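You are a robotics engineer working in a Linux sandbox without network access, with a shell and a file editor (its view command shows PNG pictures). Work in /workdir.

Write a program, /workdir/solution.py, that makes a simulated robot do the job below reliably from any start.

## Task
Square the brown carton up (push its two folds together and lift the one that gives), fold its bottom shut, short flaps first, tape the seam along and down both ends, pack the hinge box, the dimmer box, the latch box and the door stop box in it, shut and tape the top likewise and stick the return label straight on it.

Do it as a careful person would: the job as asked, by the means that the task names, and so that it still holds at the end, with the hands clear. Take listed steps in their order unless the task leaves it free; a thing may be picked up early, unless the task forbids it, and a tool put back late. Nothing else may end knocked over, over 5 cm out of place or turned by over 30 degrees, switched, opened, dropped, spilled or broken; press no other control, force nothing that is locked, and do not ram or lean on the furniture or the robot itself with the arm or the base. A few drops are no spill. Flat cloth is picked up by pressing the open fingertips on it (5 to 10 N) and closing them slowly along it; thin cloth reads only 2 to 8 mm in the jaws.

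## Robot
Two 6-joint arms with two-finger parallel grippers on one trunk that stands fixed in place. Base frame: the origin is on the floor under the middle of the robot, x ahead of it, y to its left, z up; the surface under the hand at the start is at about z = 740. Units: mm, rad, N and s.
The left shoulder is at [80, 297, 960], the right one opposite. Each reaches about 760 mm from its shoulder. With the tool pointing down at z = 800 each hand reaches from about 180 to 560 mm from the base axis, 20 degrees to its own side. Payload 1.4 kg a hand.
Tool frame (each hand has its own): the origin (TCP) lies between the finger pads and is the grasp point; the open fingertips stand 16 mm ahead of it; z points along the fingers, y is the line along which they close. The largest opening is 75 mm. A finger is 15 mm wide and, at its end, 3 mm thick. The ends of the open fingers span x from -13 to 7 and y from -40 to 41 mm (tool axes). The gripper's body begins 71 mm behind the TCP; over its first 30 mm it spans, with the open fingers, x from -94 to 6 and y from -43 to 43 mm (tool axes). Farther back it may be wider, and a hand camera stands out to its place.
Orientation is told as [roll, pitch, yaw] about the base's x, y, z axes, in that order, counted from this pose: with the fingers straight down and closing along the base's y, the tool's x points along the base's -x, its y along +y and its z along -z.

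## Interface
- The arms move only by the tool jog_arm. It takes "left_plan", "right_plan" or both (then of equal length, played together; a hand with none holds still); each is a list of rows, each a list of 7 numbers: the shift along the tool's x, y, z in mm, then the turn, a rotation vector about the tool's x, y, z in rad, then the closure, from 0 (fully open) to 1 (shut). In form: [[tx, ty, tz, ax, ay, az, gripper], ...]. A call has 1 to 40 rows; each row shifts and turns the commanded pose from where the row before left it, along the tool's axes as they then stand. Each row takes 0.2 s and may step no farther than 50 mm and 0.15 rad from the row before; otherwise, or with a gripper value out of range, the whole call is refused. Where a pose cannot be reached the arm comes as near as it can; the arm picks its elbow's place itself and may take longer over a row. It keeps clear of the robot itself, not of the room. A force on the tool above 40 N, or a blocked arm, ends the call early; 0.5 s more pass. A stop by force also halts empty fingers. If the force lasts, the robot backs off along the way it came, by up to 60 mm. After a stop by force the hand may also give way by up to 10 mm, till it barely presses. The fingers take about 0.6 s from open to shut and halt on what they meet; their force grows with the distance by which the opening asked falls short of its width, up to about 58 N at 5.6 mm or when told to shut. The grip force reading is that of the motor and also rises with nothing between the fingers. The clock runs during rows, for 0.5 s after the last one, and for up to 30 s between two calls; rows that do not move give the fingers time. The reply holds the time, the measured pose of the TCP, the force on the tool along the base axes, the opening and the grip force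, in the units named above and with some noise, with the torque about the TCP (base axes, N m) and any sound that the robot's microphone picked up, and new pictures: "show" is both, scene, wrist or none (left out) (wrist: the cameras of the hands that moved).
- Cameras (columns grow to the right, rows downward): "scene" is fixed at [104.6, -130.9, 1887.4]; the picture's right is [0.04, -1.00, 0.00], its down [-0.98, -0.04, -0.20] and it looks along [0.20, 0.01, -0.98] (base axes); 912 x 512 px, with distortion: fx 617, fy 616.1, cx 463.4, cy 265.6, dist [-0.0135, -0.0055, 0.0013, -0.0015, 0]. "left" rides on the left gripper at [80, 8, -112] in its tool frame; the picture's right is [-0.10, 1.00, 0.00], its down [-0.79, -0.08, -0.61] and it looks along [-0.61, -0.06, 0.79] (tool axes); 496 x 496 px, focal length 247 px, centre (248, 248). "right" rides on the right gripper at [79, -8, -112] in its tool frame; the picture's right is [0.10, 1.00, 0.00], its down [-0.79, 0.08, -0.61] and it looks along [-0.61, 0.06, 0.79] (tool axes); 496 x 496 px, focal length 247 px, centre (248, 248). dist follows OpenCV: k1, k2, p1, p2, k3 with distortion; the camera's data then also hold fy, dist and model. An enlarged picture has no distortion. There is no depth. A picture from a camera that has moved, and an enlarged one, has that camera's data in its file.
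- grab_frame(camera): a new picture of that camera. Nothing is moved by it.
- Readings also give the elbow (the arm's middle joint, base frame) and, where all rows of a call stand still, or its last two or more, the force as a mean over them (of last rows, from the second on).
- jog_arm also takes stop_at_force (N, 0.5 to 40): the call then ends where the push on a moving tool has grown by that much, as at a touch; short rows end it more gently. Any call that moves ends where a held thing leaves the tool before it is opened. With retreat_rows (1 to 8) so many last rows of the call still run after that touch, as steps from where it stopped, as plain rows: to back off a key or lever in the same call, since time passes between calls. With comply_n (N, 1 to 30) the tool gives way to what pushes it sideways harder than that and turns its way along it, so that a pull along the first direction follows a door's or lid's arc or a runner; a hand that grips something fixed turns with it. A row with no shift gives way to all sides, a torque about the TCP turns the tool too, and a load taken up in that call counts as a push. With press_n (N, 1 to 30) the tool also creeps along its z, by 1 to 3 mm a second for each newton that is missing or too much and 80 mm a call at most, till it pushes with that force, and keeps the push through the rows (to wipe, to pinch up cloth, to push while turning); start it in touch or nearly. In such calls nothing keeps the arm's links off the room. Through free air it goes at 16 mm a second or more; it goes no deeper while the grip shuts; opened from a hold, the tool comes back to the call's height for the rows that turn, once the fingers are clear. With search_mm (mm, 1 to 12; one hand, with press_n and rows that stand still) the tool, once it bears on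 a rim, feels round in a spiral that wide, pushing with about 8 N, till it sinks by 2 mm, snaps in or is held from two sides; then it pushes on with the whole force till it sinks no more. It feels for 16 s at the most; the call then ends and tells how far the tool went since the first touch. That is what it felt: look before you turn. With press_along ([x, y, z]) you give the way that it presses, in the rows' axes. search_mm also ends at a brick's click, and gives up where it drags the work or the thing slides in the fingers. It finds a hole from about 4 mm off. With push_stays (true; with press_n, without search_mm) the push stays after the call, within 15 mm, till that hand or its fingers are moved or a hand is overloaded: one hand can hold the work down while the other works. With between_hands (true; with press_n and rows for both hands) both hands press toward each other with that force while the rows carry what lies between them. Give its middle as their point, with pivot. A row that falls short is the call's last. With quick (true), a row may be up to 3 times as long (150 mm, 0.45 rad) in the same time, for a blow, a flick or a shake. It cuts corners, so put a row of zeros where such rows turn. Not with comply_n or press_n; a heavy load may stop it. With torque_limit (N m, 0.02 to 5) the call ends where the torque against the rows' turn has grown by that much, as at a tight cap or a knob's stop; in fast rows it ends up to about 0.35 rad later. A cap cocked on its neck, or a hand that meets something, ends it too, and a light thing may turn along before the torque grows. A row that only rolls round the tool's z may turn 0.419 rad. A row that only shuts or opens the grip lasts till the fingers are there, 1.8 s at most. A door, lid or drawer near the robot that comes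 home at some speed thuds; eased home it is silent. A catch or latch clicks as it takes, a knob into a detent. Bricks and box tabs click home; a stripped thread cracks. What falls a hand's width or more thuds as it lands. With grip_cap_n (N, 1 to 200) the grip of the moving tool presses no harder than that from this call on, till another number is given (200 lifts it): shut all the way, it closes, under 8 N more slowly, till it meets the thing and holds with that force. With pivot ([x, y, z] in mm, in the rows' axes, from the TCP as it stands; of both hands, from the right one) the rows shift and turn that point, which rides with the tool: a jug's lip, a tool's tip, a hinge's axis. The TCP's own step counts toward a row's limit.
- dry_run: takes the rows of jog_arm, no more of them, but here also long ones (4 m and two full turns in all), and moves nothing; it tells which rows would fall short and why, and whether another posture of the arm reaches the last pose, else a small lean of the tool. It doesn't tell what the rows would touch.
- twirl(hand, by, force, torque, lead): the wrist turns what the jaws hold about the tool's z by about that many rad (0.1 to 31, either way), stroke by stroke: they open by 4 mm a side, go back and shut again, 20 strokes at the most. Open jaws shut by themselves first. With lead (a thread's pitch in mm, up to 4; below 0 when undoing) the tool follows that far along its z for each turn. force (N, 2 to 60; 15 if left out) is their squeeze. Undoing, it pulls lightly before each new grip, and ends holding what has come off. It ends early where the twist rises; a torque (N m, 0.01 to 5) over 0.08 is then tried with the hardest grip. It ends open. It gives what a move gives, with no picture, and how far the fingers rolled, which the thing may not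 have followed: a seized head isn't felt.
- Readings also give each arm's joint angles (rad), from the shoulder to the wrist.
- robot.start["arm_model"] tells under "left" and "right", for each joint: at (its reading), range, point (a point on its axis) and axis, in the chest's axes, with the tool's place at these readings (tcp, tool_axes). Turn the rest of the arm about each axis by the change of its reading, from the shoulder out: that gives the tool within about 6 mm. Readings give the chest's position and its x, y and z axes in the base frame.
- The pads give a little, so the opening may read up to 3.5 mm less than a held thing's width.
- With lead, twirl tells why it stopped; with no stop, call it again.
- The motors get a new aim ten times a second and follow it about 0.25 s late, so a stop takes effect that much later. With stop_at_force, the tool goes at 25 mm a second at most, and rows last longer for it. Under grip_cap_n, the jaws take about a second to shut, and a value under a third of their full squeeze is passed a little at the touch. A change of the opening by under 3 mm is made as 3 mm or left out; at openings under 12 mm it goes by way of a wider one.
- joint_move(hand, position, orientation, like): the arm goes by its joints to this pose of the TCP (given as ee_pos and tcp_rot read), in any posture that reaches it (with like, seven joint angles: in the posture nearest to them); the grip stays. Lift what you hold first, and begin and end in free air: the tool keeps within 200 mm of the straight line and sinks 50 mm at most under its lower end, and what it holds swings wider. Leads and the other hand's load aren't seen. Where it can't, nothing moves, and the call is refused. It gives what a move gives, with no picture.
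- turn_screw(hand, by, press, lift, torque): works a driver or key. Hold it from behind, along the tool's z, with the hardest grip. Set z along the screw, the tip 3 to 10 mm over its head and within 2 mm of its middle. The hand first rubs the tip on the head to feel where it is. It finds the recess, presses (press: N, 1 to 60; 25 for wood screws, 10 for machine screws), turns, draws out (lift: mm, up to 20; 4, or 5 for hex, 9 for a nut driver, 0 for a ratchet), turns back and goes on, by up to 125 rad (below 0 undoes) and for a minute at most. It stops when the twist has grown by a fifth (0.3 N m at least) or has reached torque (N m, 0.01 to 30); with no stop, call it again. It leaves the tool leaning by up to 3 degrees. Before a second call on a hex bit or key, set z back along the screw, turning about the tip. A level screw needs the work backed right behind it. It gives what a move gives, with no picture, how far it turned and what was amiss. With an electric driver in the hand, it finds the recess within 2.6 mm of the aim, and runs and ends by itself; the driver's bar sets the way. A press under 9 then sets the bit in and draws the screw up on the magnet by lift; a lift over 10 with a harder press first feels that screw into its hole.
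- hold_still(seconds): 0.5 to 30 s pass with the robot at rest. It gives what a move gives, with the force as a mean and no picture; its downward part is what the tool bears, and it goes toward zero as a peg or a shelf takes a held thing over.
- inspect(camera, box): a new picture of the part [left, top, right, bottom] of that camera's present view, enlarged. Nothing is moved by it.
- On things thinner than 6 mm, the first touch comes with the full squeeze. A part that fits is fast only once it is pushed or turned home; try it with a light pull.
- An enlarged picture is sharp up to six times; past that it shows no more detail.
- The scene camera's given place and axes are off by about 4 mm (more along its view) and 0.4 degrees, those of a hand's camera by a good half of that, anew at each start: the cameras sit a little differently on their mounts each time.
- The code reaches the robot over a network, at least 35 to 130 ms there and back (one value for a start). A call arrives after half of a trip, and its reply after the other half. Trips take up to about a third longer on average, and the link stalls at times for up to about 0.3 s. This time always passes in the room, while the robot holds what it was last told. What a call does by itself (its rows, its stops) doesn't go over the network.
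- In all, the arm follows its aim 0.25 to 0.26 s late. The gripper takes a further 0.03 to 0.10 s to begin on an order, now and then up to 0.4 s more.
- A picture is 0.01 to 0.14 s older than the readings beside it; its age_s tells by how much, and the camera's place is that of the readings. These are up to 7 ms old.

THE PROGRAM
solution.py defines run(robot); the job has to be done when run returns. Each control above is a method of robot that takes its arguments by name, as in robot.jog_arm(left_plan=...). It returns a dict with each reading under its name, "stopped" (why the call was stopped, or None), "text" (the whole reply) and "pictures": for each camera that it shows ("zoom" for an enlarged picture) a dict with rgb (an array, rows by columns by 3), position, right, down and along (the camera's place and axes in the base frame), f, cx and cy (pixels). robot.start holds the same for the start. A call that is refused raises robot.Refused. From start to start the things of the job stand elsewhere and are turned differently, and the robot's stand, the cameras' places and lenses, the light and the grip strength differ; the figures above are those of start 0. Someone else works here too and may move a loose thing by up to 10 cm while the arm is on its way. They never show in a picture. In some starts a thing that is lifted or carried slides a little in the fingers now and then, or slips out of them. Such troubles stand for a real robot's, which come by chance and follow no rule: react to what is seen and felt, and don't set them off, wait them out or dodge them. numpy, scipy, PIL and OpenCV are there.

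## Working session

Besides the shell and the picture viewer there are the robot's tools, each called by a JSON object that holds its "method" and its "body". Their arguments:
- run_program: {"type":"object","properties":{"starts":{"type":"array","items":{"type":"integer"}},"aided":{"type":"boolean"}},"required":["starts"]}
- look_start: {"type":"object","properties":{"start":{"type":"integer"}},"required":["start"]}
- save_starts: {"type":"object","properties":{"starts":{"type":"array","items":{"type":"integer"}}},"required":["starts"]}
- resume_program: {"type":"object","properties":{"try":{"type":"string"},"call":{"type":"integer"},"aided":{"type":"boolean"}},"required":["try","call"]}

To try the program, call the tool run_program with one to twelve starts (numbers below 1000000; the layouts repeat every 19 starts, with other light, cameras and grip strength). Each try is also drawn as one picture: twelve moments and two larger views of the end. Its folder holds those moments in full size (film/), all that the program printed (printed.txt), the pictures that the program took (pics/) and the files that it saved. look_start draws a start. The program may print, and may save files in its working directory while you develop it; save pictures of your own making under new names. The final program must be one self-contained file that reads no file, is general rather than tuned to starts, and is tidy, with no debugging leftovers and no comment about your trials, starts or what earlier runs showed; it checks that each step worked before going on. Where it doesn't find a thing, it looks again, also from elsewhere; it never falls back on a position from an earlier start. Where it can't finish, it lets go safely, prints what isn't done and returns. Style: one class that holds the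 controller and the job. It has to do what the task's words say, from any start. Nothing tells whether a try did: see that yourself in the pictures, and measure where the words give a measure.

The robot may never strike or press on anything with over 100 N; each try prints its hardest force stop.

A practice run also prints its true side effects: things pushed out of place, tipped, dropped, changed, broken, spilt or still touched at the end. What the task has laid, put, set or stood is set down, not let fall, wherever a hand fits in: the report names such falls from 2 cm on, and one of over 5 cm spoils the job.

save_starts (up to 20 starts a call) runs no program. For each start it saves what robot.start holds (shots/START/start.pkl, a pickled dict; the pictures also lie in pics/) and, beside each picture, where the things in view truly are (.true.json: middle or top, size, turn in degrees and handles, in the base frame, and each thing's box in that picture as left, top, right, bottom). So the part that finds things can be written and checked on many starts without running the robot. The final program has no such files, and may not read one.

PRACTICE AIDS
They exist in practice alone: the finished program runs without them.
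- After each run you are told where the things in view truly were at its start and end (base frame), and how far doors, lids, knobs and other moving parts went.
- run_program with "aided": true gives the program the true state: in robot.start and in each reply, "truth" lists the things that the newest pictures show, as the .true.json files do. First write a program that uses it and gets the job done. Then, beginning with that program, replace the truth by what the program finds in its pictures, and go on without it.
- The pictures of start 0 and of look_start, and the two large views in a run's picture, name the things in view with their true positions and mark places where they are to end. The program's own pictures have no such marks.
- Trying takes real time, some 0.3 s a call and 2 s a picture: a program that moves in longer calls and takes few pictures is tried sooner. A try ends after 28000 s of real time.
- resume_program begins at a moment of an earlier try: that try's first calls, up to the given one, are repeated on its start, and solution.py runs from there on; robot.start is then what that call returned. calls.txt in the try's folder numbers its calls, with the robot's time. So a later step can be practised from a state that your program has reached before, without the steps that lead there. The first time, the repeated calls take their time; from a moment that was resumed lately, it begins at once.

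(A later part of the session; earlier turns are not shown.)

{"method": "run_program", "body": {"starts": [9,10,11,12,13,14,15,16,17], "aided": true}}

```text
start 9: the program ran to its end; ended at 24 s after 23 calls; force stops 0; side effects: none; picture: runs/073_start9/film.png
truly, at the start (base frame, mm): brown carton middle [420.0, 145.0, 742.0], turned -73.0 degrees; hinge box middle [354.0, 449.0, 754.0], turned -154.0 degrees; brown carton inside top [378.0, 132.0, 828.0], turned -73.0 degrees; dimmer box middle [634.0, 457.0, 759.0], turned -34.0 degrees; latch box middle [480.0, 370.0, 756.0], turned -67.0 degrees; door stop box middle [673.0, 332.0, 757.0], turned -54.0 degrees; return label middle [523.0, -398.0, 815.0], turned -73.0 degrees; brown carton back bottom flap middle [380.0, -45.0, 752.0], turned to 0.0 degrees (shut 90.0, open 0.0); brown carton right bottom flap middle [393.0, -77.0, 745.0], turned to -0.0 degrees (shut 90.0, open 0.0); brown carton left bottom flap middle [324.0, 153.0, 749.0], turned to 0.0 degrees (shut 90.0, open 0.0); brown carton left wall middle [410.0, 179.0, 749.0], turned to 2.0 degrees (shut 90.0, open 0.0); brown carton front bottom flap middle [330.0, 118.0, 742.0], turned to 0.0 degrees (shut 90.0, open 0.0); brown carton back wall middle [469.0, -18.0, 752.0], turned to 178.0 degrees (shut 90.0, open 0.0); brown carton right wall middle [480.0, -51.0, 745.0], turned to 2.0 degrees (shut 90.0, open 0.0); brown carton left top flap middle [496.0, 205.0, 749.0], turned to 0.0 degrees (shut 90.0, open 0.0); brown carton front top flap middle [510.0, 172.0, 742.0], turned to 0.0 degrees (shut 90.0, open 0.0)
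truly, at the end (base frame, mm): brown carton middle [420.0, 145.0, 742.0], turned -73.0 degrees; hinge box middle [354.0, 449.0, 754.0], turned -154.0 degrees; brown carton inside top [378.0, 132.0, 828.0], turned -73.0 degrees; dimmer box middle [634.0, 457.0, 759.0], turned -34.0 degrees; latch box middle [480.0, 370.0, 756.0], turned -67.0 degrees; door stop box middle [673.0, 332.0, 757.0], turned -54.0 degrees; return label middle [523.0, -398.0, 815.0], turned -73.0 degrees; label feeder middle [547.0, -391.0, 777.0], turned -73.0 degrees; brown carton left bottom flap middle [324.0, 153.0, 749.0], turned to 0.0 degrees (shut 90.0, open 0.0); brown carton left wall middle [410.0, 179.0, 749.0], turned to 2.0 degrees (shut 90.0, open 0.0); brown carton left top flap middle [496.0, 205.0, 749.0], turned to 0.0 degrees (shut 90.0, open 0.0); red tape gun middle [508.0, -219.0, 769.0], turned 3.0 degrees; brown carton front bottom flap middle [330.0, 118.0, 742.0], turned to 0.0 degrees (shut 90.0, open 0.0)
truly, parts that move: brown carton back bottom flap turns from 90 (shut) to 0 (open) degrees: 0 at the start, 0 to 0 on the way, 0 at the end; brown carton right bottom flap turns from 90 (shut) to 0 (open) degrees: -0 at the start, -0 to -0 on the way, -0 at the end; brown carton left bottom flap turns from 90 (shut) to 0 (open) degrees: 0 at the start, 0 to 0 on the way, 0 at the end; brown carton left wall turns from 90 (shut) to 0 (open) degrees: 2 at the start, 2 to 2 on the way, 2 at the end; brown carton front bottom flap turns from 90 (shut) to 0 (open) degrees: 0 at the start, 0 to 0 on the way, 0 at the end; brown carton back wall turns from 90 (shut) to 0 (open) degrees: 178 at the start, 178 to 178 on the way, 178 at the end; brown carton right wall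 turns from 90 (shut) to 0 (open) degrees: 2 at the start, 2 to 2 on the way, 2 at the end; brown carton left top flap turns from 90 (shut) to 0 (open) degrees: 0 at the start, 0 to 0 on the way, 0 at the end

start 10: the program ran to its end; ended at 21 s after 23 calls; force stops 0; side effects: none; picture: runs/073_start10/film.png
truly, at the start (base frame, mm): brown carton middle [394.0, 79.0, 742.0], turned -97.0 degrees; hinge box middle [274.0, 328.0, 754.0], turned -75.0 degrees; brown carton inside top [350.0, 84.0, 828.0], turned -97.0 degrees; dimmer box middle [655.0, 389.0, 759.0], turned 29.0 degrees; latch box middle [368.0, 403.0, 756.0], turned 176.0 degrees; door stop box middle [484.0, 336.0, 757.0], turned -56.0 degrees; return label middle [558.0, -428.0, 815.0], turned -101.0 degrees; label feeder middle [583.0, -433.0, 777.0], turned -101.0 degrees; red tape gun middle [516.0, -232.0, 769.0], turned 5.0 degrees; brown carton right wall middle [371.0, -125.0, 745.0], turned to 2.0 degrees (shut 90.0, open 0.0); brown carton right bottom flap middle [281.0, -114.0, 745.0], turned to -0.0 degrees (shut 90.0, open 0.0); brown carton right top flap middle [460.0, -135.0, 745.0], turned to -0.0 degrees (shut 90.0, open 0.0); brown carton back wall middle [375.0, -90.0, 752.0], turned to 178.0 degrees (shut 90.0, open 0.0); brown carton back bottom flap middle [282.0, -79.0, 752.0], turned to 0.0 degrees (shut 90.0, open 0.0); brown carton back top flap middle [468.0, -101.0, 752.0], turned to 0.0 degrees (shut 90.0, open 0.0)
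truly, at the end (base frame, mm): brown carton middle [394.0, 79.0, 742.0], turned -97.0 degrees; hinge box middle [274.0, 328.0, 754.0], turned -75.0 degrees; brown carton inside top [350.0, 84.0, 828.0], turned -97.0 degrees; dimmer box middle [655.0, 389.0, 759.0], turned 29.0 degrees; latch box middle [368.0, 403.0, 756.0], turned 176.0 degrees; door stop box middle [484.0, 336.0, 757.0], turned -56.0 degrees; return label middle [558.0, -428.0, 815.0], turned -101.0 degrees; label feeder middle [583.0, -433.0, 777.0], turned -101.0 degrees; brown carton left bottom flap middle [309.0, 124.0, 749.0], turned to 0.0 degrees (shut 90.0, open 0.0)
truly, parts that move: brown carton right wall turns from 90 (shut) to 0 (open) degrees: 2 at the start, 2 to 2 on the way, 2 at the end; brown carton right bottom flap turns from 90 (shut) to 0 (open) degrees: -0 at the start, -0 to -0 on the way, -0 at the end; brown carton right top flap turns from 90 (shut) to 0 (open) degrees: -0 at the start, -0 to -0 on the way, -0 at the end; brown carton back wall turns from 90 (shut) to 0 (open) degrees: 178 at the start, 178 to 178 on the way, 178 at the end; brown carton back bottom flap turns from 90 (shut) to 0 (open) degrees: 0 at the start, 0 to 0 on the way, 0 at the end; brown carton back top flap turns from 90 (shut) to 0 (open) degrees: 0 at the start, 0 to 0 on the way, 0 at the end; brown carton left bottom flap turns from 90 (shut) to 0 (open) degrees: 0 at the start, 0 to 0 on the way, 0 at the end; brown carton left wall turns from 90 (shut) to 0 (open) degrees: 2 at the start, 2 to 2 on the way, 2 at the end

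start 11: the program ran to its end; ended at 24 s after 23 calls; force stops 0; side effects: none; picture: runs/073_start11/film.png
truly, at the start (base frame, mm): brown carton middle [355.0, 154.0, 742.0], turned -82.0 degrees; hinge box middle [268.0, 425.0, 754.0], turned -90.0 degrees; brown carton inside top [311.0, 148.0, 828.0], turned -82.0 degrees; dimmer box middle [368.0, 435.0, 759.0], turned 92.0 degrees; latch box middle [503.0, 336.0, 756.0], turned -148.0 degrees; door stop box middle [623.0, 446.0, 757.0], turned 55.0 degrees; return label middle [434.0, -428.0, 815.0], turned -110.0 degrees; brown carton back bottom flap middle [287.0, -27.0, 752.0], turned to 0.0 degrees (shut 90.0, open 0.0); brown carton front bottom flap middle [262.0, 141.0, 742.0], turned to 0.0 degrees (shut 90.0, open 0.0); brown carton back wall middle [380.0, -14.0, 752.0], turned to 178.0 degrees (shut 90.0, open 0.0); brown carton left bottom flap middle [261.0, 176.0, 749.0], turned to 0.0 degrees (shut 90.0, open 0.0); brown carton left wall middle [350.0, 189.0, 749.0], turned to 2.0 degrees (shut 90.0, open 0.0); brown carton back top flap middle [472.0, 0.0, 752.0], turned to 0.0 degrees (shut 90.0, open 0.0); brown carton front top flap middle [448.0, 168.0, 742.0], turned to 0.0 degrees (shut 90.0, open 0.0); brown carton left top flap middle [439.0, 202.0, 749.0], turned to 0.0 degrees (shut 90.0, open 0.0); red tape gun middle [453.0, -259.0, 769.0], turned 9.0 degrees
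truly, at the end (base frame, mm): brown carton middle [355.0, 154.0, 742.0], turned -82.0 degrees; hinge box middle [268.0, 425.0, 754.0], turned -90.0 degrees; brown carton inside top [311.0, 148.0, 828.0], turned -82.0 degrees; dimmer box middle [368.0, 435.0, 759.0], turned 92.0 degrees; latch box middle [503.0, 336.0, 756.0], turned -148.0 degrees; door stop box middle [623.0, 446.0, 757.0], turned 55.0 degrees; return label middle [434.0, -428.0, 815.0], turned -110.0 degrees; label feeder middle [458.0, -437.0, 777.0], turned -110.0 degrees; brown carton left bottom flap middle [261.0, 176.0, 749.0], turned to 0.0 degrees (shut 90.0, open 0.0); brown carton left wall middle [350.0, 189.0, 749.0], turned to 2.0 degrees (shut 90.0, open 0.0); red tape gun middle [453.0, -259.0, 769.0], turned 9.0 degrees; brown carton left top flap middle [439.0, 202.0, 749.0], turned to 0.0 degrees (shut 90.0, open 0.0); brown carton front bottom flap middle [262.0, 141.0, 742.0], turned to 0.0 degrees (shut 90.0, open 0.0)
truly, parts that move: brown carton back bottom flap turns from 90 (shut) to 0 (open) degrees: 0 at the start, 0 to 0 on the way, 0 at the end; brown carton front bottom flap turns from 90 (shut) to 0 (open) degrees: 0 at the start, 0 to 0 on the way, 0 at the end; brown carton back wall turns from 90 (shut) to 0 (open) degrees: 178 at the start, 178 to 178 on the way, 178 at the end; brown carton left bottom flap turns from 90 (shut) to 0 (open) degrees: 0 at the start, 0 to 0 on the way, 0 at the end; brown carton left wall turns from 90 (shut) to 0 (open) degrees: 2 at the start, 2 to 2 on the way, 2 at the end; brown carton back top flap turns from 90 (shut) to 0 (open) degrees: 0 at the start, 0 to 0 on the way, 0 at the end; brown carton front top flap turns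 from 90 (shut) to 0 (open) degrees: 0 at the start, 0 to 0 on the way, 0 at the end; brown carton left top flap turns from 90 (shut) to 0 (open) degrees: 0 at the start, 0 to 0 on the way, 0 at the end
  !! room right -0.0 call 1

start 12: the program ran to its end; ended at 24 s after 23 calls; force stops 0; side effects: none; picture: runs/073_start12/film.png
truly, at the start (base frame, mm): hinge box middle [249.0, 319.0, 754.0], turned -92.0 degrees; brown carton inside top [360.0, 137.0, 828.0], turned -94.0 degrees; dimmer box middle [339.0, 334.0, 759.0], turned -106.0 degrees; latch box middle [455.0, 304.0, 756.0], turned -171.0 degrees; door stop box middle [622.0, 338.0, 757.0], turned 82.0 degrees; return label middle [547.0, -427.0, 815.0], turned -80.0 degrees; brown carton back bottom flap middle [300.0, -29.0, 752.0], turned to 0.0 degrees (shut 90.0, open 0.0); brown carton back wall middle [393.0, -36.0, 752.0], turned to 178.0 degrees (shut 90.0, open 0.0); brown carton right wall middle [391.0, -71.0, 745.0], turned to 2.0 degrees (shut 90.0, open 0.0); brown carton front bottom flap middle [311.0, 140.0, 742.0], turned to 0.0 degrees (shut 90.0, open 0.0); brown carton left bottom flap middle [318.0, 175.0, 749.0], turned to 0.0 degrees (shut 90.0, open 0.0); brown carton back top flap middle [487.0, -42.0, 752.0], turned to 0.0 degrees (shut 90.0, open 0.0); brown carton left wall middle [407.0, 169.0, 749.0], turned to 2.0 degrees (shut 90.0, open 0.0); brown carton right top flap middle [481.0, -77.0, 745.0], turned to -0.0 degrees (shut 90.0, open 0.0); brown carton front top flap middle [499.0, 127.0, 742.0], turned to 0.0 degrees (shut 90.0, open 0.0); brown carton left top flap middle [497.0, 163.0, 749.0], turned to 0.0 degrees (shut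 90.0, open 0.0)
truly, at the end (base frame, mm): brown carton middle [405.0, 134.0, 742.0], turned -94.0 degrees; hinge box middle [249.0, 319.0, 754.0], turned -92.0 degrees; brown carton inside top [360.0, 137.0, 828.0], turned -94.0 degrees; dimmer box middle [339.0, 334.0, 759.0], turned -106.0 degrees; latch box middle [455.0, 304.0, 756.0], turned -171.0 degrees; door stop box middle [622.0, 338.0, 757.0], turned 82.0 degrees; return label middle [547.0, -427.0, 815.0], turned -80.0 degrees; label feeder middle [573.0, -422.0, 777.0], turned -80.0 degrees; red tape gun middle [473.0, -257.0, 769.0], turned -1.0 degrees; brown carton left bottom flap middle [318.0, 175.0, 749.0], turned to 0.0 degrees (shut 90.0, open 0.0); brown carton left wall middle [407.0, 169.0, 749.0], turned to 2.0 degrees (shut 90.0, open 0.0); brown carton front bottom flap middle [311.0, 140.0, 742.0], turned to 0.0 degrees (shut 90.0, open 0.0)
truly, parts that move: brown carton back bottom flap turns from 90 (shut) to 0 (open) degrees: 0 at the start, 0 to 0 on the way, 0 at the end; brown carton back wall turns from 90 (shut) to 0 (open) degrees: 178 at the start, 178 to 178 on the way, 178 at the end; brown carton right wall turns from 90 (shut) to 0 (open) degrees: 2 at the start, 2 to 2 on the way, 2 at the end; brown carton front bottom flap turns from 90 (shut) to 0 (open) degrees: 0 at the start, 0 to 0 on the way, 0 at the end; brown carton left bottom flap turns from 90 (shut) to 0 (open) degrees: 0 at the start, 0 to 0 on the way, 0 at the end; brown carton back top flap turns from 90 (shut) to 0 (open) degrees: 0 at the start, 0 to 0 on the way, 0 at the end; brown carton left wall turns from 90 (shut) to 0 (open) degrees: 2 at the start, 2 to 2 on the way, 2 at the end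; brown carton right top flap turns from 90 (shut) to 0 (open) degrees: -0 at the start, -0 to -0 on the way, -0 at the end

start 13: the program ran to its end; ended at 22 s after 23 calls; force stops 0; side effects: none; picture: runs/073_start13/film.png
truly, at the start (base frame, mm): brown carton middle [424.0, 59.0, 742.0], turned -86.0 degrees; hinge box middle [300.0, 309.0, 754.0], turned 86.0 degrees; brown carton inside top [380.0, 56.0, 828.0], turned -86.0 degrees; dimmer box middle [612.0, 132.0, 759.0], turned 130.0 degrees; latch box middle [483.0, 252.0, 756.0], turned 34.0 degrees; door stop box middle [603.0, 367.0, 757.0], turned 108.0 degrees; return label middle [563.0, -457.0, 815.0], turned -86.0 degrees; brown carton back bottom flap middle [343.0, -118.0, 752.0], turned to 0.0 degrees (shut 90.0, open 0.0); brown carton right bottom flap middle [350.0, -152.0, 745.0], turned to -0.0 degrees (shut 90.0, open 0.0); brown carton back wall middle [437.0, -111.0, 752.0], turned to 178.0 degrees (shut 90.0, open 0.0); brown carton right wall middle [439.0, -146.0, 745.0], turned to 2.0 degrees (shut 90.0, open 0.0); brown carton front bottom flap middle [330.0, 52.0, 742.0], turned to 0.0 degrees (shut 90.0, open 0.0); brown carton left bottom flap middle [332.0, 87.0, 749.0], turned to 0.0 degrees (shut 90.0, open 0.0); brown carton back top flap middle [530.0, -104.0, 752.0], turned to 0.0 degrees (shut 90.0, open 0.0); brown carton left wall middle [421.0, 94.0, 749.0], turned to 2.0 degrees (shut 90.0, open 0.0); brown carton right top flap middle [529.0, -139.0, 745.0], turned to -0.0 degrees (shut 90.0, open 0.0)
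truly, at the end (base frame, mm): brown carton middle [424.0, 59.0, 742.0], turned -86.0 degrees; hinge box middle [300.0, 309.0, 754.0], turned 86.0 degrees; brown carton inside top [380.0, 56.0, 828.0], turned -86.0 degrees; dimmer box middle [612.0, 132.0, 759.0], turned 130.0 degrees; latch box middle [483.0, 252.0, 756.0], turned 34.0 degrees; door stop box middle [603.0, 367.0, 757.0], turned 108.0 degrees; return label middle [563.0, -457.0, 815.0], turned -86.0 degrees; red tape gun middle [472.0, -330.0, 769.0], turned 6.0 degrees; label feeder middle [589.0, -455.0, 777.0], turned -86.0 degrees; brown carton right bottom flap middle [350.0, -152.0, 745.0], turned to -0.0 degrees (shut 90.0, open 0.0)
truly, parts that move: brown carton back bottom flap turns from 90 (shut) to 0 (open) degrees: 0 at the start, 0 to 0 on the way, 0 at the end; brown carton right bottom flap turns from 90 (shut) to 0 (open) degrees: -0 at the start, -0 to -0 on the way, -0 at the end; brown carton back wall turns from 90 (shut) to 0 (open) degrees: 178 at the start, 178 to 178 on the way, 178 at the end; brown carton right wall turns from 90 (shut) to 0 (open) degrees: 2 at the start, 2 to 2 on the way, 2 at the end; brown carton front bottom flap turns from 90 (shut) to 0 (open) degrees: 0 at the start, 0 to 0 on the way, 0 at the end; brown carton left bottom flap turns from 90 (shut) to 0 (open) degrees: 0 at the start, 0 to 0 on the way, 0 at the end; brown carton back top flap turns from 90 (shut) to 0 (open) degrees: 0 at the start, 0 to 0 on the way, 0 at the end; brown carton left wall turns from 90 (shut) to 0 (open) degrees: 2 at the start, 2 to 2 on the way, 2 at the end

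start 14: the program ran to its end; ended at 23 s after 23 calls; force stops 0; side effects: none; picture: runs/073_start14/film.png
truly, at the start (base frame, mm): brown carton middle [443.0, 131.0, 742.0], turned -82.0 degrees; hinge box middle [277.0, 312.0, 754.0], turned -115.0 degrees; brown carton inside top [399.0, 124.0, 828.0], turned -82.0 degrees; dimmer box middle [263.0, 446.0, 759.0], turned 176.0 degrees; latch box middle [388.0, 373.0, 756.0], turned 89.0 degrees; door stop box middle [538.0, 406.0, 757.0], turned 36.0 degrees; return label middle [380.0, -447.0, 815.0], turned -71.0 degrees; brown carton back bottom flap middle [375.0, -51.0, 752.0], turned to 0.0 degrees (shut 90.0, open 0.0); brown carton right bottom flap middle [384.0, -85.0, 745.0], turned to -0.0 degrees (shut 90.0, open 0.0); brown carton front bottom flap middle [350.0, 117.0, 742.0], turned to 0.0 degrees (shut 90.0, open 0.0); brown carton left bottom flap middle [349.0, 152.0, 749.0], turned to 0.0 degrees (shut 90.0, open 0.0); brown carton back wall middle [468.0, -37.0, 752.0], turned to 178.0 degrees (shut 90.0, open 0.0); brown carton left wall middle [438.0, 165.0, 749.0], turned to 2.0 degrees (shut 90.0, open 0.0); brown carton right wall middle [473.0, -72.0, 745.0], turned to 2.0 degrees (shut 90.0, open 0.0); brown carton left top flap middle [527.0, 179.0, 749.0], turned to 0.0 degrees (shut 90.0, open 0.0); brown carton front top flap middle [536.0, 144.0, 742.0], turned to 0.0 degrees (shut 90.0, open 0.0)
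truly, at the end (base frame, mm): brown carton middle [443.0, 131.0, 742.0], turned -82.0 degrees; hinge box middle [277.0, 312.0, 754.0], turned -115.0 degrees; brown carton inside top [399.0, 124.0, 828.0], turned -82.0 degrees; dimmer box middle [263.0, 446.0, 759.0], turned 176.0 degrees; latch box middle [388.0, 373.0, 756.0], turned 89.0 degrees; door stop box middle [538.0, 406.0, 757.0], turned 36.0 degrees; return label middle [380.0, -447.0, 815.0], turned -71.0 degrees; label feeder middle [405.0, -439.0, 777.0], turned -71.0 degrees; red tape gun middle [402.0, -263.0, 769.0], turned -3.0 degrees; brown carton left bottom flap middle [349.0, 152.0, 749.0], turned to 0.0 degrees (shut 90.0, open 0.0)
truly, parts that move: brown carton back bottom flap turns from 90 (shut) to 0 (open) degrees: 0 at the start, 0 to 0 on the way, 0 at the end; brown carton right bottom flap turns from 90 (shut) to 0 (open) degrees: -0 at the start, -0 to -0 on the way, -0 at the end; brown carton front bottom flap turns from 90 (shut) to 0 (open) degrees: 0 at the start, 0 to 0 on the way, 0 at the end; brown carton left bottom flap turns from 90 (shut) to 0 (open) degrees: 0 at the start, 0 to 0 on the way, 0 at the end; brown carton back wall turns from 90 (shut) to 0 (open) degrees: 178 at the start, 178 to 178 on the way, 178 at the end; brown carton left wall turns from 90 (shut) to 0 (open) degrees: 2 at the start, 2 to 2 on the way, 2 at the end; brown carton right wall turns from 90 (shut) to 0 (open) degrees: 2 at the start, 2 to 2 on the way, 2 at the end; brown carton left top flap turns from 90 (shut) to 0 (open) degrees: 0 at the start, 0 to 0 on the way, 0 at the end

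start 15: the program ran to its end; ended at 23 s after 23 calls; force stops 0; side effects: none; picture: runs/073_start15/film.png
truly, at the start (base frame, mm): brown carton middle [506.0, 145.0, 742.0], turned -90.0 degrees; hinge box middle [397.0, 365.0, 754.0], turned -91.0 degrees; brown carton inside top [461.0, 145.0, 828.0], turned -90.0 degrees; dimmer box middle [484.0, 365.0, 759.0], turned -92.0 degrees; latch box middle [571.0, 364.0, 756.0], turned -88.0 degrees; door stop box middle [715.0, 397.0, 757.0], turned 93.0 degrees; return label middle [604.0, -381.0, 815.0], turned -90.0 degrees; brown carton back bottom flap middle [411.0, -25.0, 752.0], turned to 0.0 degrees (shut 90.0, open 0.0); brown carton front bottom flap middle [412.0, 145.0, 742.0], turned to 0.0 degrees (shut 90.0, open 0.0); brown carton back wall middle [505.0, -25.0, 752.0], turned to 178.0 degrees (shut 90.0, open 0.0); brown carton left bottom flap middle [416.0, 180.0, 749.0], turned to 0.0 degrees (shut 90.0, open 0.0); brown carton left wall middle [506.0, 180.0, 749.0], turned to 2.0 degrees (shut 90.0, open 0.0); brown carton back top flap middle [599.0, -26.0, 752.0], turned to 0.0 degrees (shut 90.0, open 0.0); red tape gun middle [523.0, -246.0, 769.0], turned 2.0 degrees; brown carton front top flap middle [600.0, 144.0, 742.0], turned to 0.0 degrees (shut 90.0, open 0.0); brown carton left top flap middle [596.0, 179.0, 749.0], turned to 0.0 degrees (shut 90.0, open 0.0)
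truly, at the end (base frame, mm): brown carton middle [506.0, 145.0, 742.0], turned -90.0 degrees; hinge box middle [397.0, 365.0, 754.0], turned -91.0 degrees; brown carton inside top [461.0, 145.0, 828.0], turned -90.0 degrees; dimmer box middle [484.0, 365.0, 759.0], turned -92.0 degrees; latch box middle [571.0, 364.0, 756.0], turned -88.0 degrees; door stop box middle [715.0, 397.0, 757.0], turned 93.0 degrees; return label middle [604.0, -381.0, 815.0], turned -90.0 degrees; brown carton left bottom flap middle [416.0, 180.0, 749.0], turned to 0.0 degrees (shut 90.0, open 0.0); red tape gun middle [523.0, -246.0, 769.0], turned 2.0 degrees; label feeder middle [630.0, -381.0, 777.0], turned -90.0 degrees
truly, parts that move: brown carton back bottom flap turns from 90 (shut) to 0 (open) degrees: 0 at the start, 0 to 0 on the way, 0 at the end; brown carton front bottom flap turns from 90 (shut) to 0 (open) degrees: 0 at the start, 0 to 0 on the way, 0 at the end; brown carton back wall turns from 90 (shut) to 0 (open) degrees: 178 at the start, 178 to 178 on the way, 178 at the end; brown carton left bottom flap turns from 90 (shut) to 0 (open) degrees: 0 at the start, 0 to 0 on the way, 0 at the end; brown carton left wall turns from 90 (shut) to 0 (open) degrees: 2 at the start, 2 to 2 on the way, 2 at the end; brown carton back top flap turns from 90 (shut) to 0 (open) degrees: 0 at the start, 0 to 0 on the way, 0 at the end; brown carton front top flap turns from 90 (shut) to 0 (open) degrees: 0 at the start, 0 to 0 on the way, 0 at the end; brown carton left top flap turns from 90 (shut) to 0 (open) degrees: 0 at the start, 0 to 0 on the way, 0 at the end
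  search #23 latch box True sc35 (-15,-4,-3)

start 16: the program ran to its end; ended at 24 s after 23 calls; force stops 0; side effects: none; picture: runs/073_start16/film.png
truly, at the start (base frame, mm): hinge box middle [262.0, 372.0, 754.0], turned -76.0 degrees; brown carton inside top [374.0, 134.0, 828.0], turned -84.0 degrees; dimmer box middle [367.0, 340.0, 759.0], turned -88.0 degrees; latch box middle [456.0, 361.0, 756.0], turned -104.0 degrees; door stop box middle [537.0, 331.0, 757.0], turned 77.0 degrees; return label middle [325.0, -447.0, 815.0], turned -115.0 degrees; brown carton back bottom flap middle [342.0, -40.0, 752.0], turned to 0.0 degrees (shut 90.0, open 0.0); brown carton right bottom flap middle [350.0, -75.0, 745.0], turned to -0.0 degrees (shut 90.0, open 0.0); brown carton back wall middle [435.0, -31.0, 752.0], turned to 178.0 degrees (shut 90.0, open 0.0); brown carton front bottom flap middle [325.0, 129.0, 742.0], turned to 0.0 degrees (shut 90.0, open 0.0); brown carton right wall middle [439.0, -66.0, 745.0], turned to 2.0 degrees (shut 90.0, open 0.0); brown carton left bottom flap middle [325.0, 164.0, 749.0], turned to 0.0 degrees (shut 90.0, open 0.0); brown carton left wall middle [415.0, 173.0, 749.0], turned to 2.0 degrees (shut 90.0, open 0.0); brown carton back top flap middle [529.0, -22.0, 752.0], turned to 0.0 degrees (shut 90.0, open 0.0); brown carton right top flap middle [529.0, -57.0, 745.0], turned to -0.0 degrees (shut 90.0, open 0.0); red tape gun middle [405.0, -279.0, 769.0], turned -11.0 degrees
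truly, at the end (base frame, mm): brown carton middle [418.0, 138.0, 742.0], turned -84.0 degrees; hinge box middle [262.0, 372.0, 754.0], turned -76.0 degrees; brown carton inside top [374.0, 134.0, 828.0], turned -84.0 degrees; dimmer box middle [367.0, 340.0, 759.0], turned -88.0 degrees; latch box middle [456.0, 361.0, 756.0], turned -104.0 degrees; door stop box middle [537.0, 331.0, 757.0], turned 77.0 degrees; return label middle [325.0, -447.0, 815.0], turned -115.0 degrees; label feeder middle [348.0, -458.0, 777.0], turned -115.0 degrees; red tape gun middle [405.0, -279.0, 769.0], turned -11.0 degrees; brown carton left bottom flap middle [325.0, 164.0, 749.0], turned to 0.0 degrees (shut 90.0, open 0.0); brown carton left wall middle [415.0, 173.0, 749.0], turned to 2.0 degrees (shut 90.0, open 0.0); brown carton front bottom flap middle [325.0, 129.0, 742.0], turned to 0.0 degrees (shut 90.0, open 0.0)
truly, parts that move: brown carton back bottom flap turns from 90 (shut) to 0 (open) degrees: 0 at the start, 0 to 0 on the way, 0 at the end; brown carton right bottom flap turns from 90 (shut) to 0 (open) degrees: -0 at the start, -0 to -0 on the way, -0 at the end; brown carton back wall turns from 90 (shut) to 0 (open) degrees: 178 at the start, 178 to 178 on the way, 178 at the end; brown carton front bottom flap turns from 90 (shut) to 0 (open) degrees: 0 at the start, 0 to 0 on the way, 0 at the end; brown carton right wall turns from 90 (shut) to 0 (open) degrees: 2 at the start, 2 to 2 on the way, 2 at the end; brown carton left bottom flap turns from 90 (shut) to 0 (open) degrees: 0 at the start, 0 to 0 on the way, 0 at the end; brown carton left wall turns from 90 (shut) to 0 (open) degrees: 2 at the start, 2 to 2 on the way, 2 at the end; brown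 carton back top flap turns from 90 (shut) to 0 (open) degrees: 0 at the start, 0 to 0 on the way, 0 at the end

start 17: the program ran to its end; ended at 24 s after 23 calls; force stops 0; side effects: none; picture: runs/073_start17/film.png
truly, at the start (base frame, mm): brown carton middle [451.0, 72.0, 742.0], turned -82.0 degrees; hinge box middle [363.0, 297.0, 754.0], turned 87.0 degrees; brown carton inside top [407.0, 65.0, 828.0], turned -82.0 degrees; dimmer box middle [371.0, 443.0, 759.0], turned 97.0 degrees; latch box middle [559.0, 368.0, 756.0], turned 10.0 degrees; door stop box middle [737.0, 332.0, 757.0], turned -80.0 degrees; return label middle [535.0, -480.0, 815.0], turned -90.0 degrees; brown carton back bottom flap middle [382.0, -110.0, 752.0], turned to 0.0 degrees (shut 90.0, open 0.0); brown carton right bottom flap middle [391.0, -144.0, 745.0], turned to -0.0 degrees (shut 90.0, open 0.0); brown carton front bottom flap middle [358.0, 58.0, 742.0], turned to 0.0 degrees (shut 90.0, open 0.0); brown carton left bottom flap middle [357.0, 94.0, 749.0], turned to 0.0 degrees (shut 90.0, open 0.0); brown carton back wall middle [475.0, -96.0, 752.0], turned to 178.0 degrees (shut 90.0, open 0.0); brown carton left wall middle [446.0, 106.0, 749.0], turned to 2.0 degrees (shut 90.0, open 0.0); red tape gun middle [432.0, -290.0, 769.0], turned 4.0 degrees; brown carton left top flap middle [535.0, 119.0, 749.0], turned to 0.0 degrees (shut 90.0, open 0.0); brown carton back top flap middle [568.0, -83.0, 752.0], turned to 0.0 degrees (shut 90.0, open 0.0)
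truly, at the end (base frame, mm): brown carton middle [451.0, 72.0, 742.0], turned -82.0 degrees; hinge box middle [363.0, 297.0, 754.0], turned 87.0 degrees; brown carton inside top [407.0, 65.0, 828.0], turned -82.0 degrees; dimmer box middle [371.0, 443.0, 759.0], turned 97.0 degrees; latch box middle [559.0, 368.0, 756.0], turned 10.0 degrees; door stop box middle [737.0, 332.0, 757.0], turned -80.0 degrees; return label middle [535.0, -480.0, 815.0], turned -90.0 degrees; red tape gun middle [432.0, -290.0, 769.0], turned 4.0 degrees; label feeder middle [561.0, -480.0, 777.0], turned -90.0 degrees
truly, parts that move: brown carton back bottom flap turns from 90 (shut) to 0 (open) degrees: 0 at the start, 0 to 0 on the way, 0 at the end; brown carton right bottom flap turns from 90 (shut) to 0 (open) degrees: -0 at the start, -0 to -0 on the way, -0 at the end; brown carton front bottom flap turns from 90 (shut) to 0 (open) degrees: 0 at the start, 0 to 0 on the way, 0 at the end; brown carton left bottom flap turns from 90 (shut) to 0 (open) degrees: 0 at the start, 0 to 0 on the way, 0 at the end; brown carton back wall turns from 90 (shut) to 0 (open) degrees: 178 at the start, 178 to 178 on the way, 178 at the end; brown carton left wall turns from 90 (shut) to 0 (open) degrees: 2 at the start, 2 to 2 on the way, 2 at the end; brown carton left top flap turns from 90 (shut) to 0 (open) degrees: 0 at the start, 0 to 0 on the way, 0 at the end; brown carton back top flap turns from 90 (shut) to 0 (open) degrees: 0 at the start, 0 to 0 on the way, 0 at the end
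```

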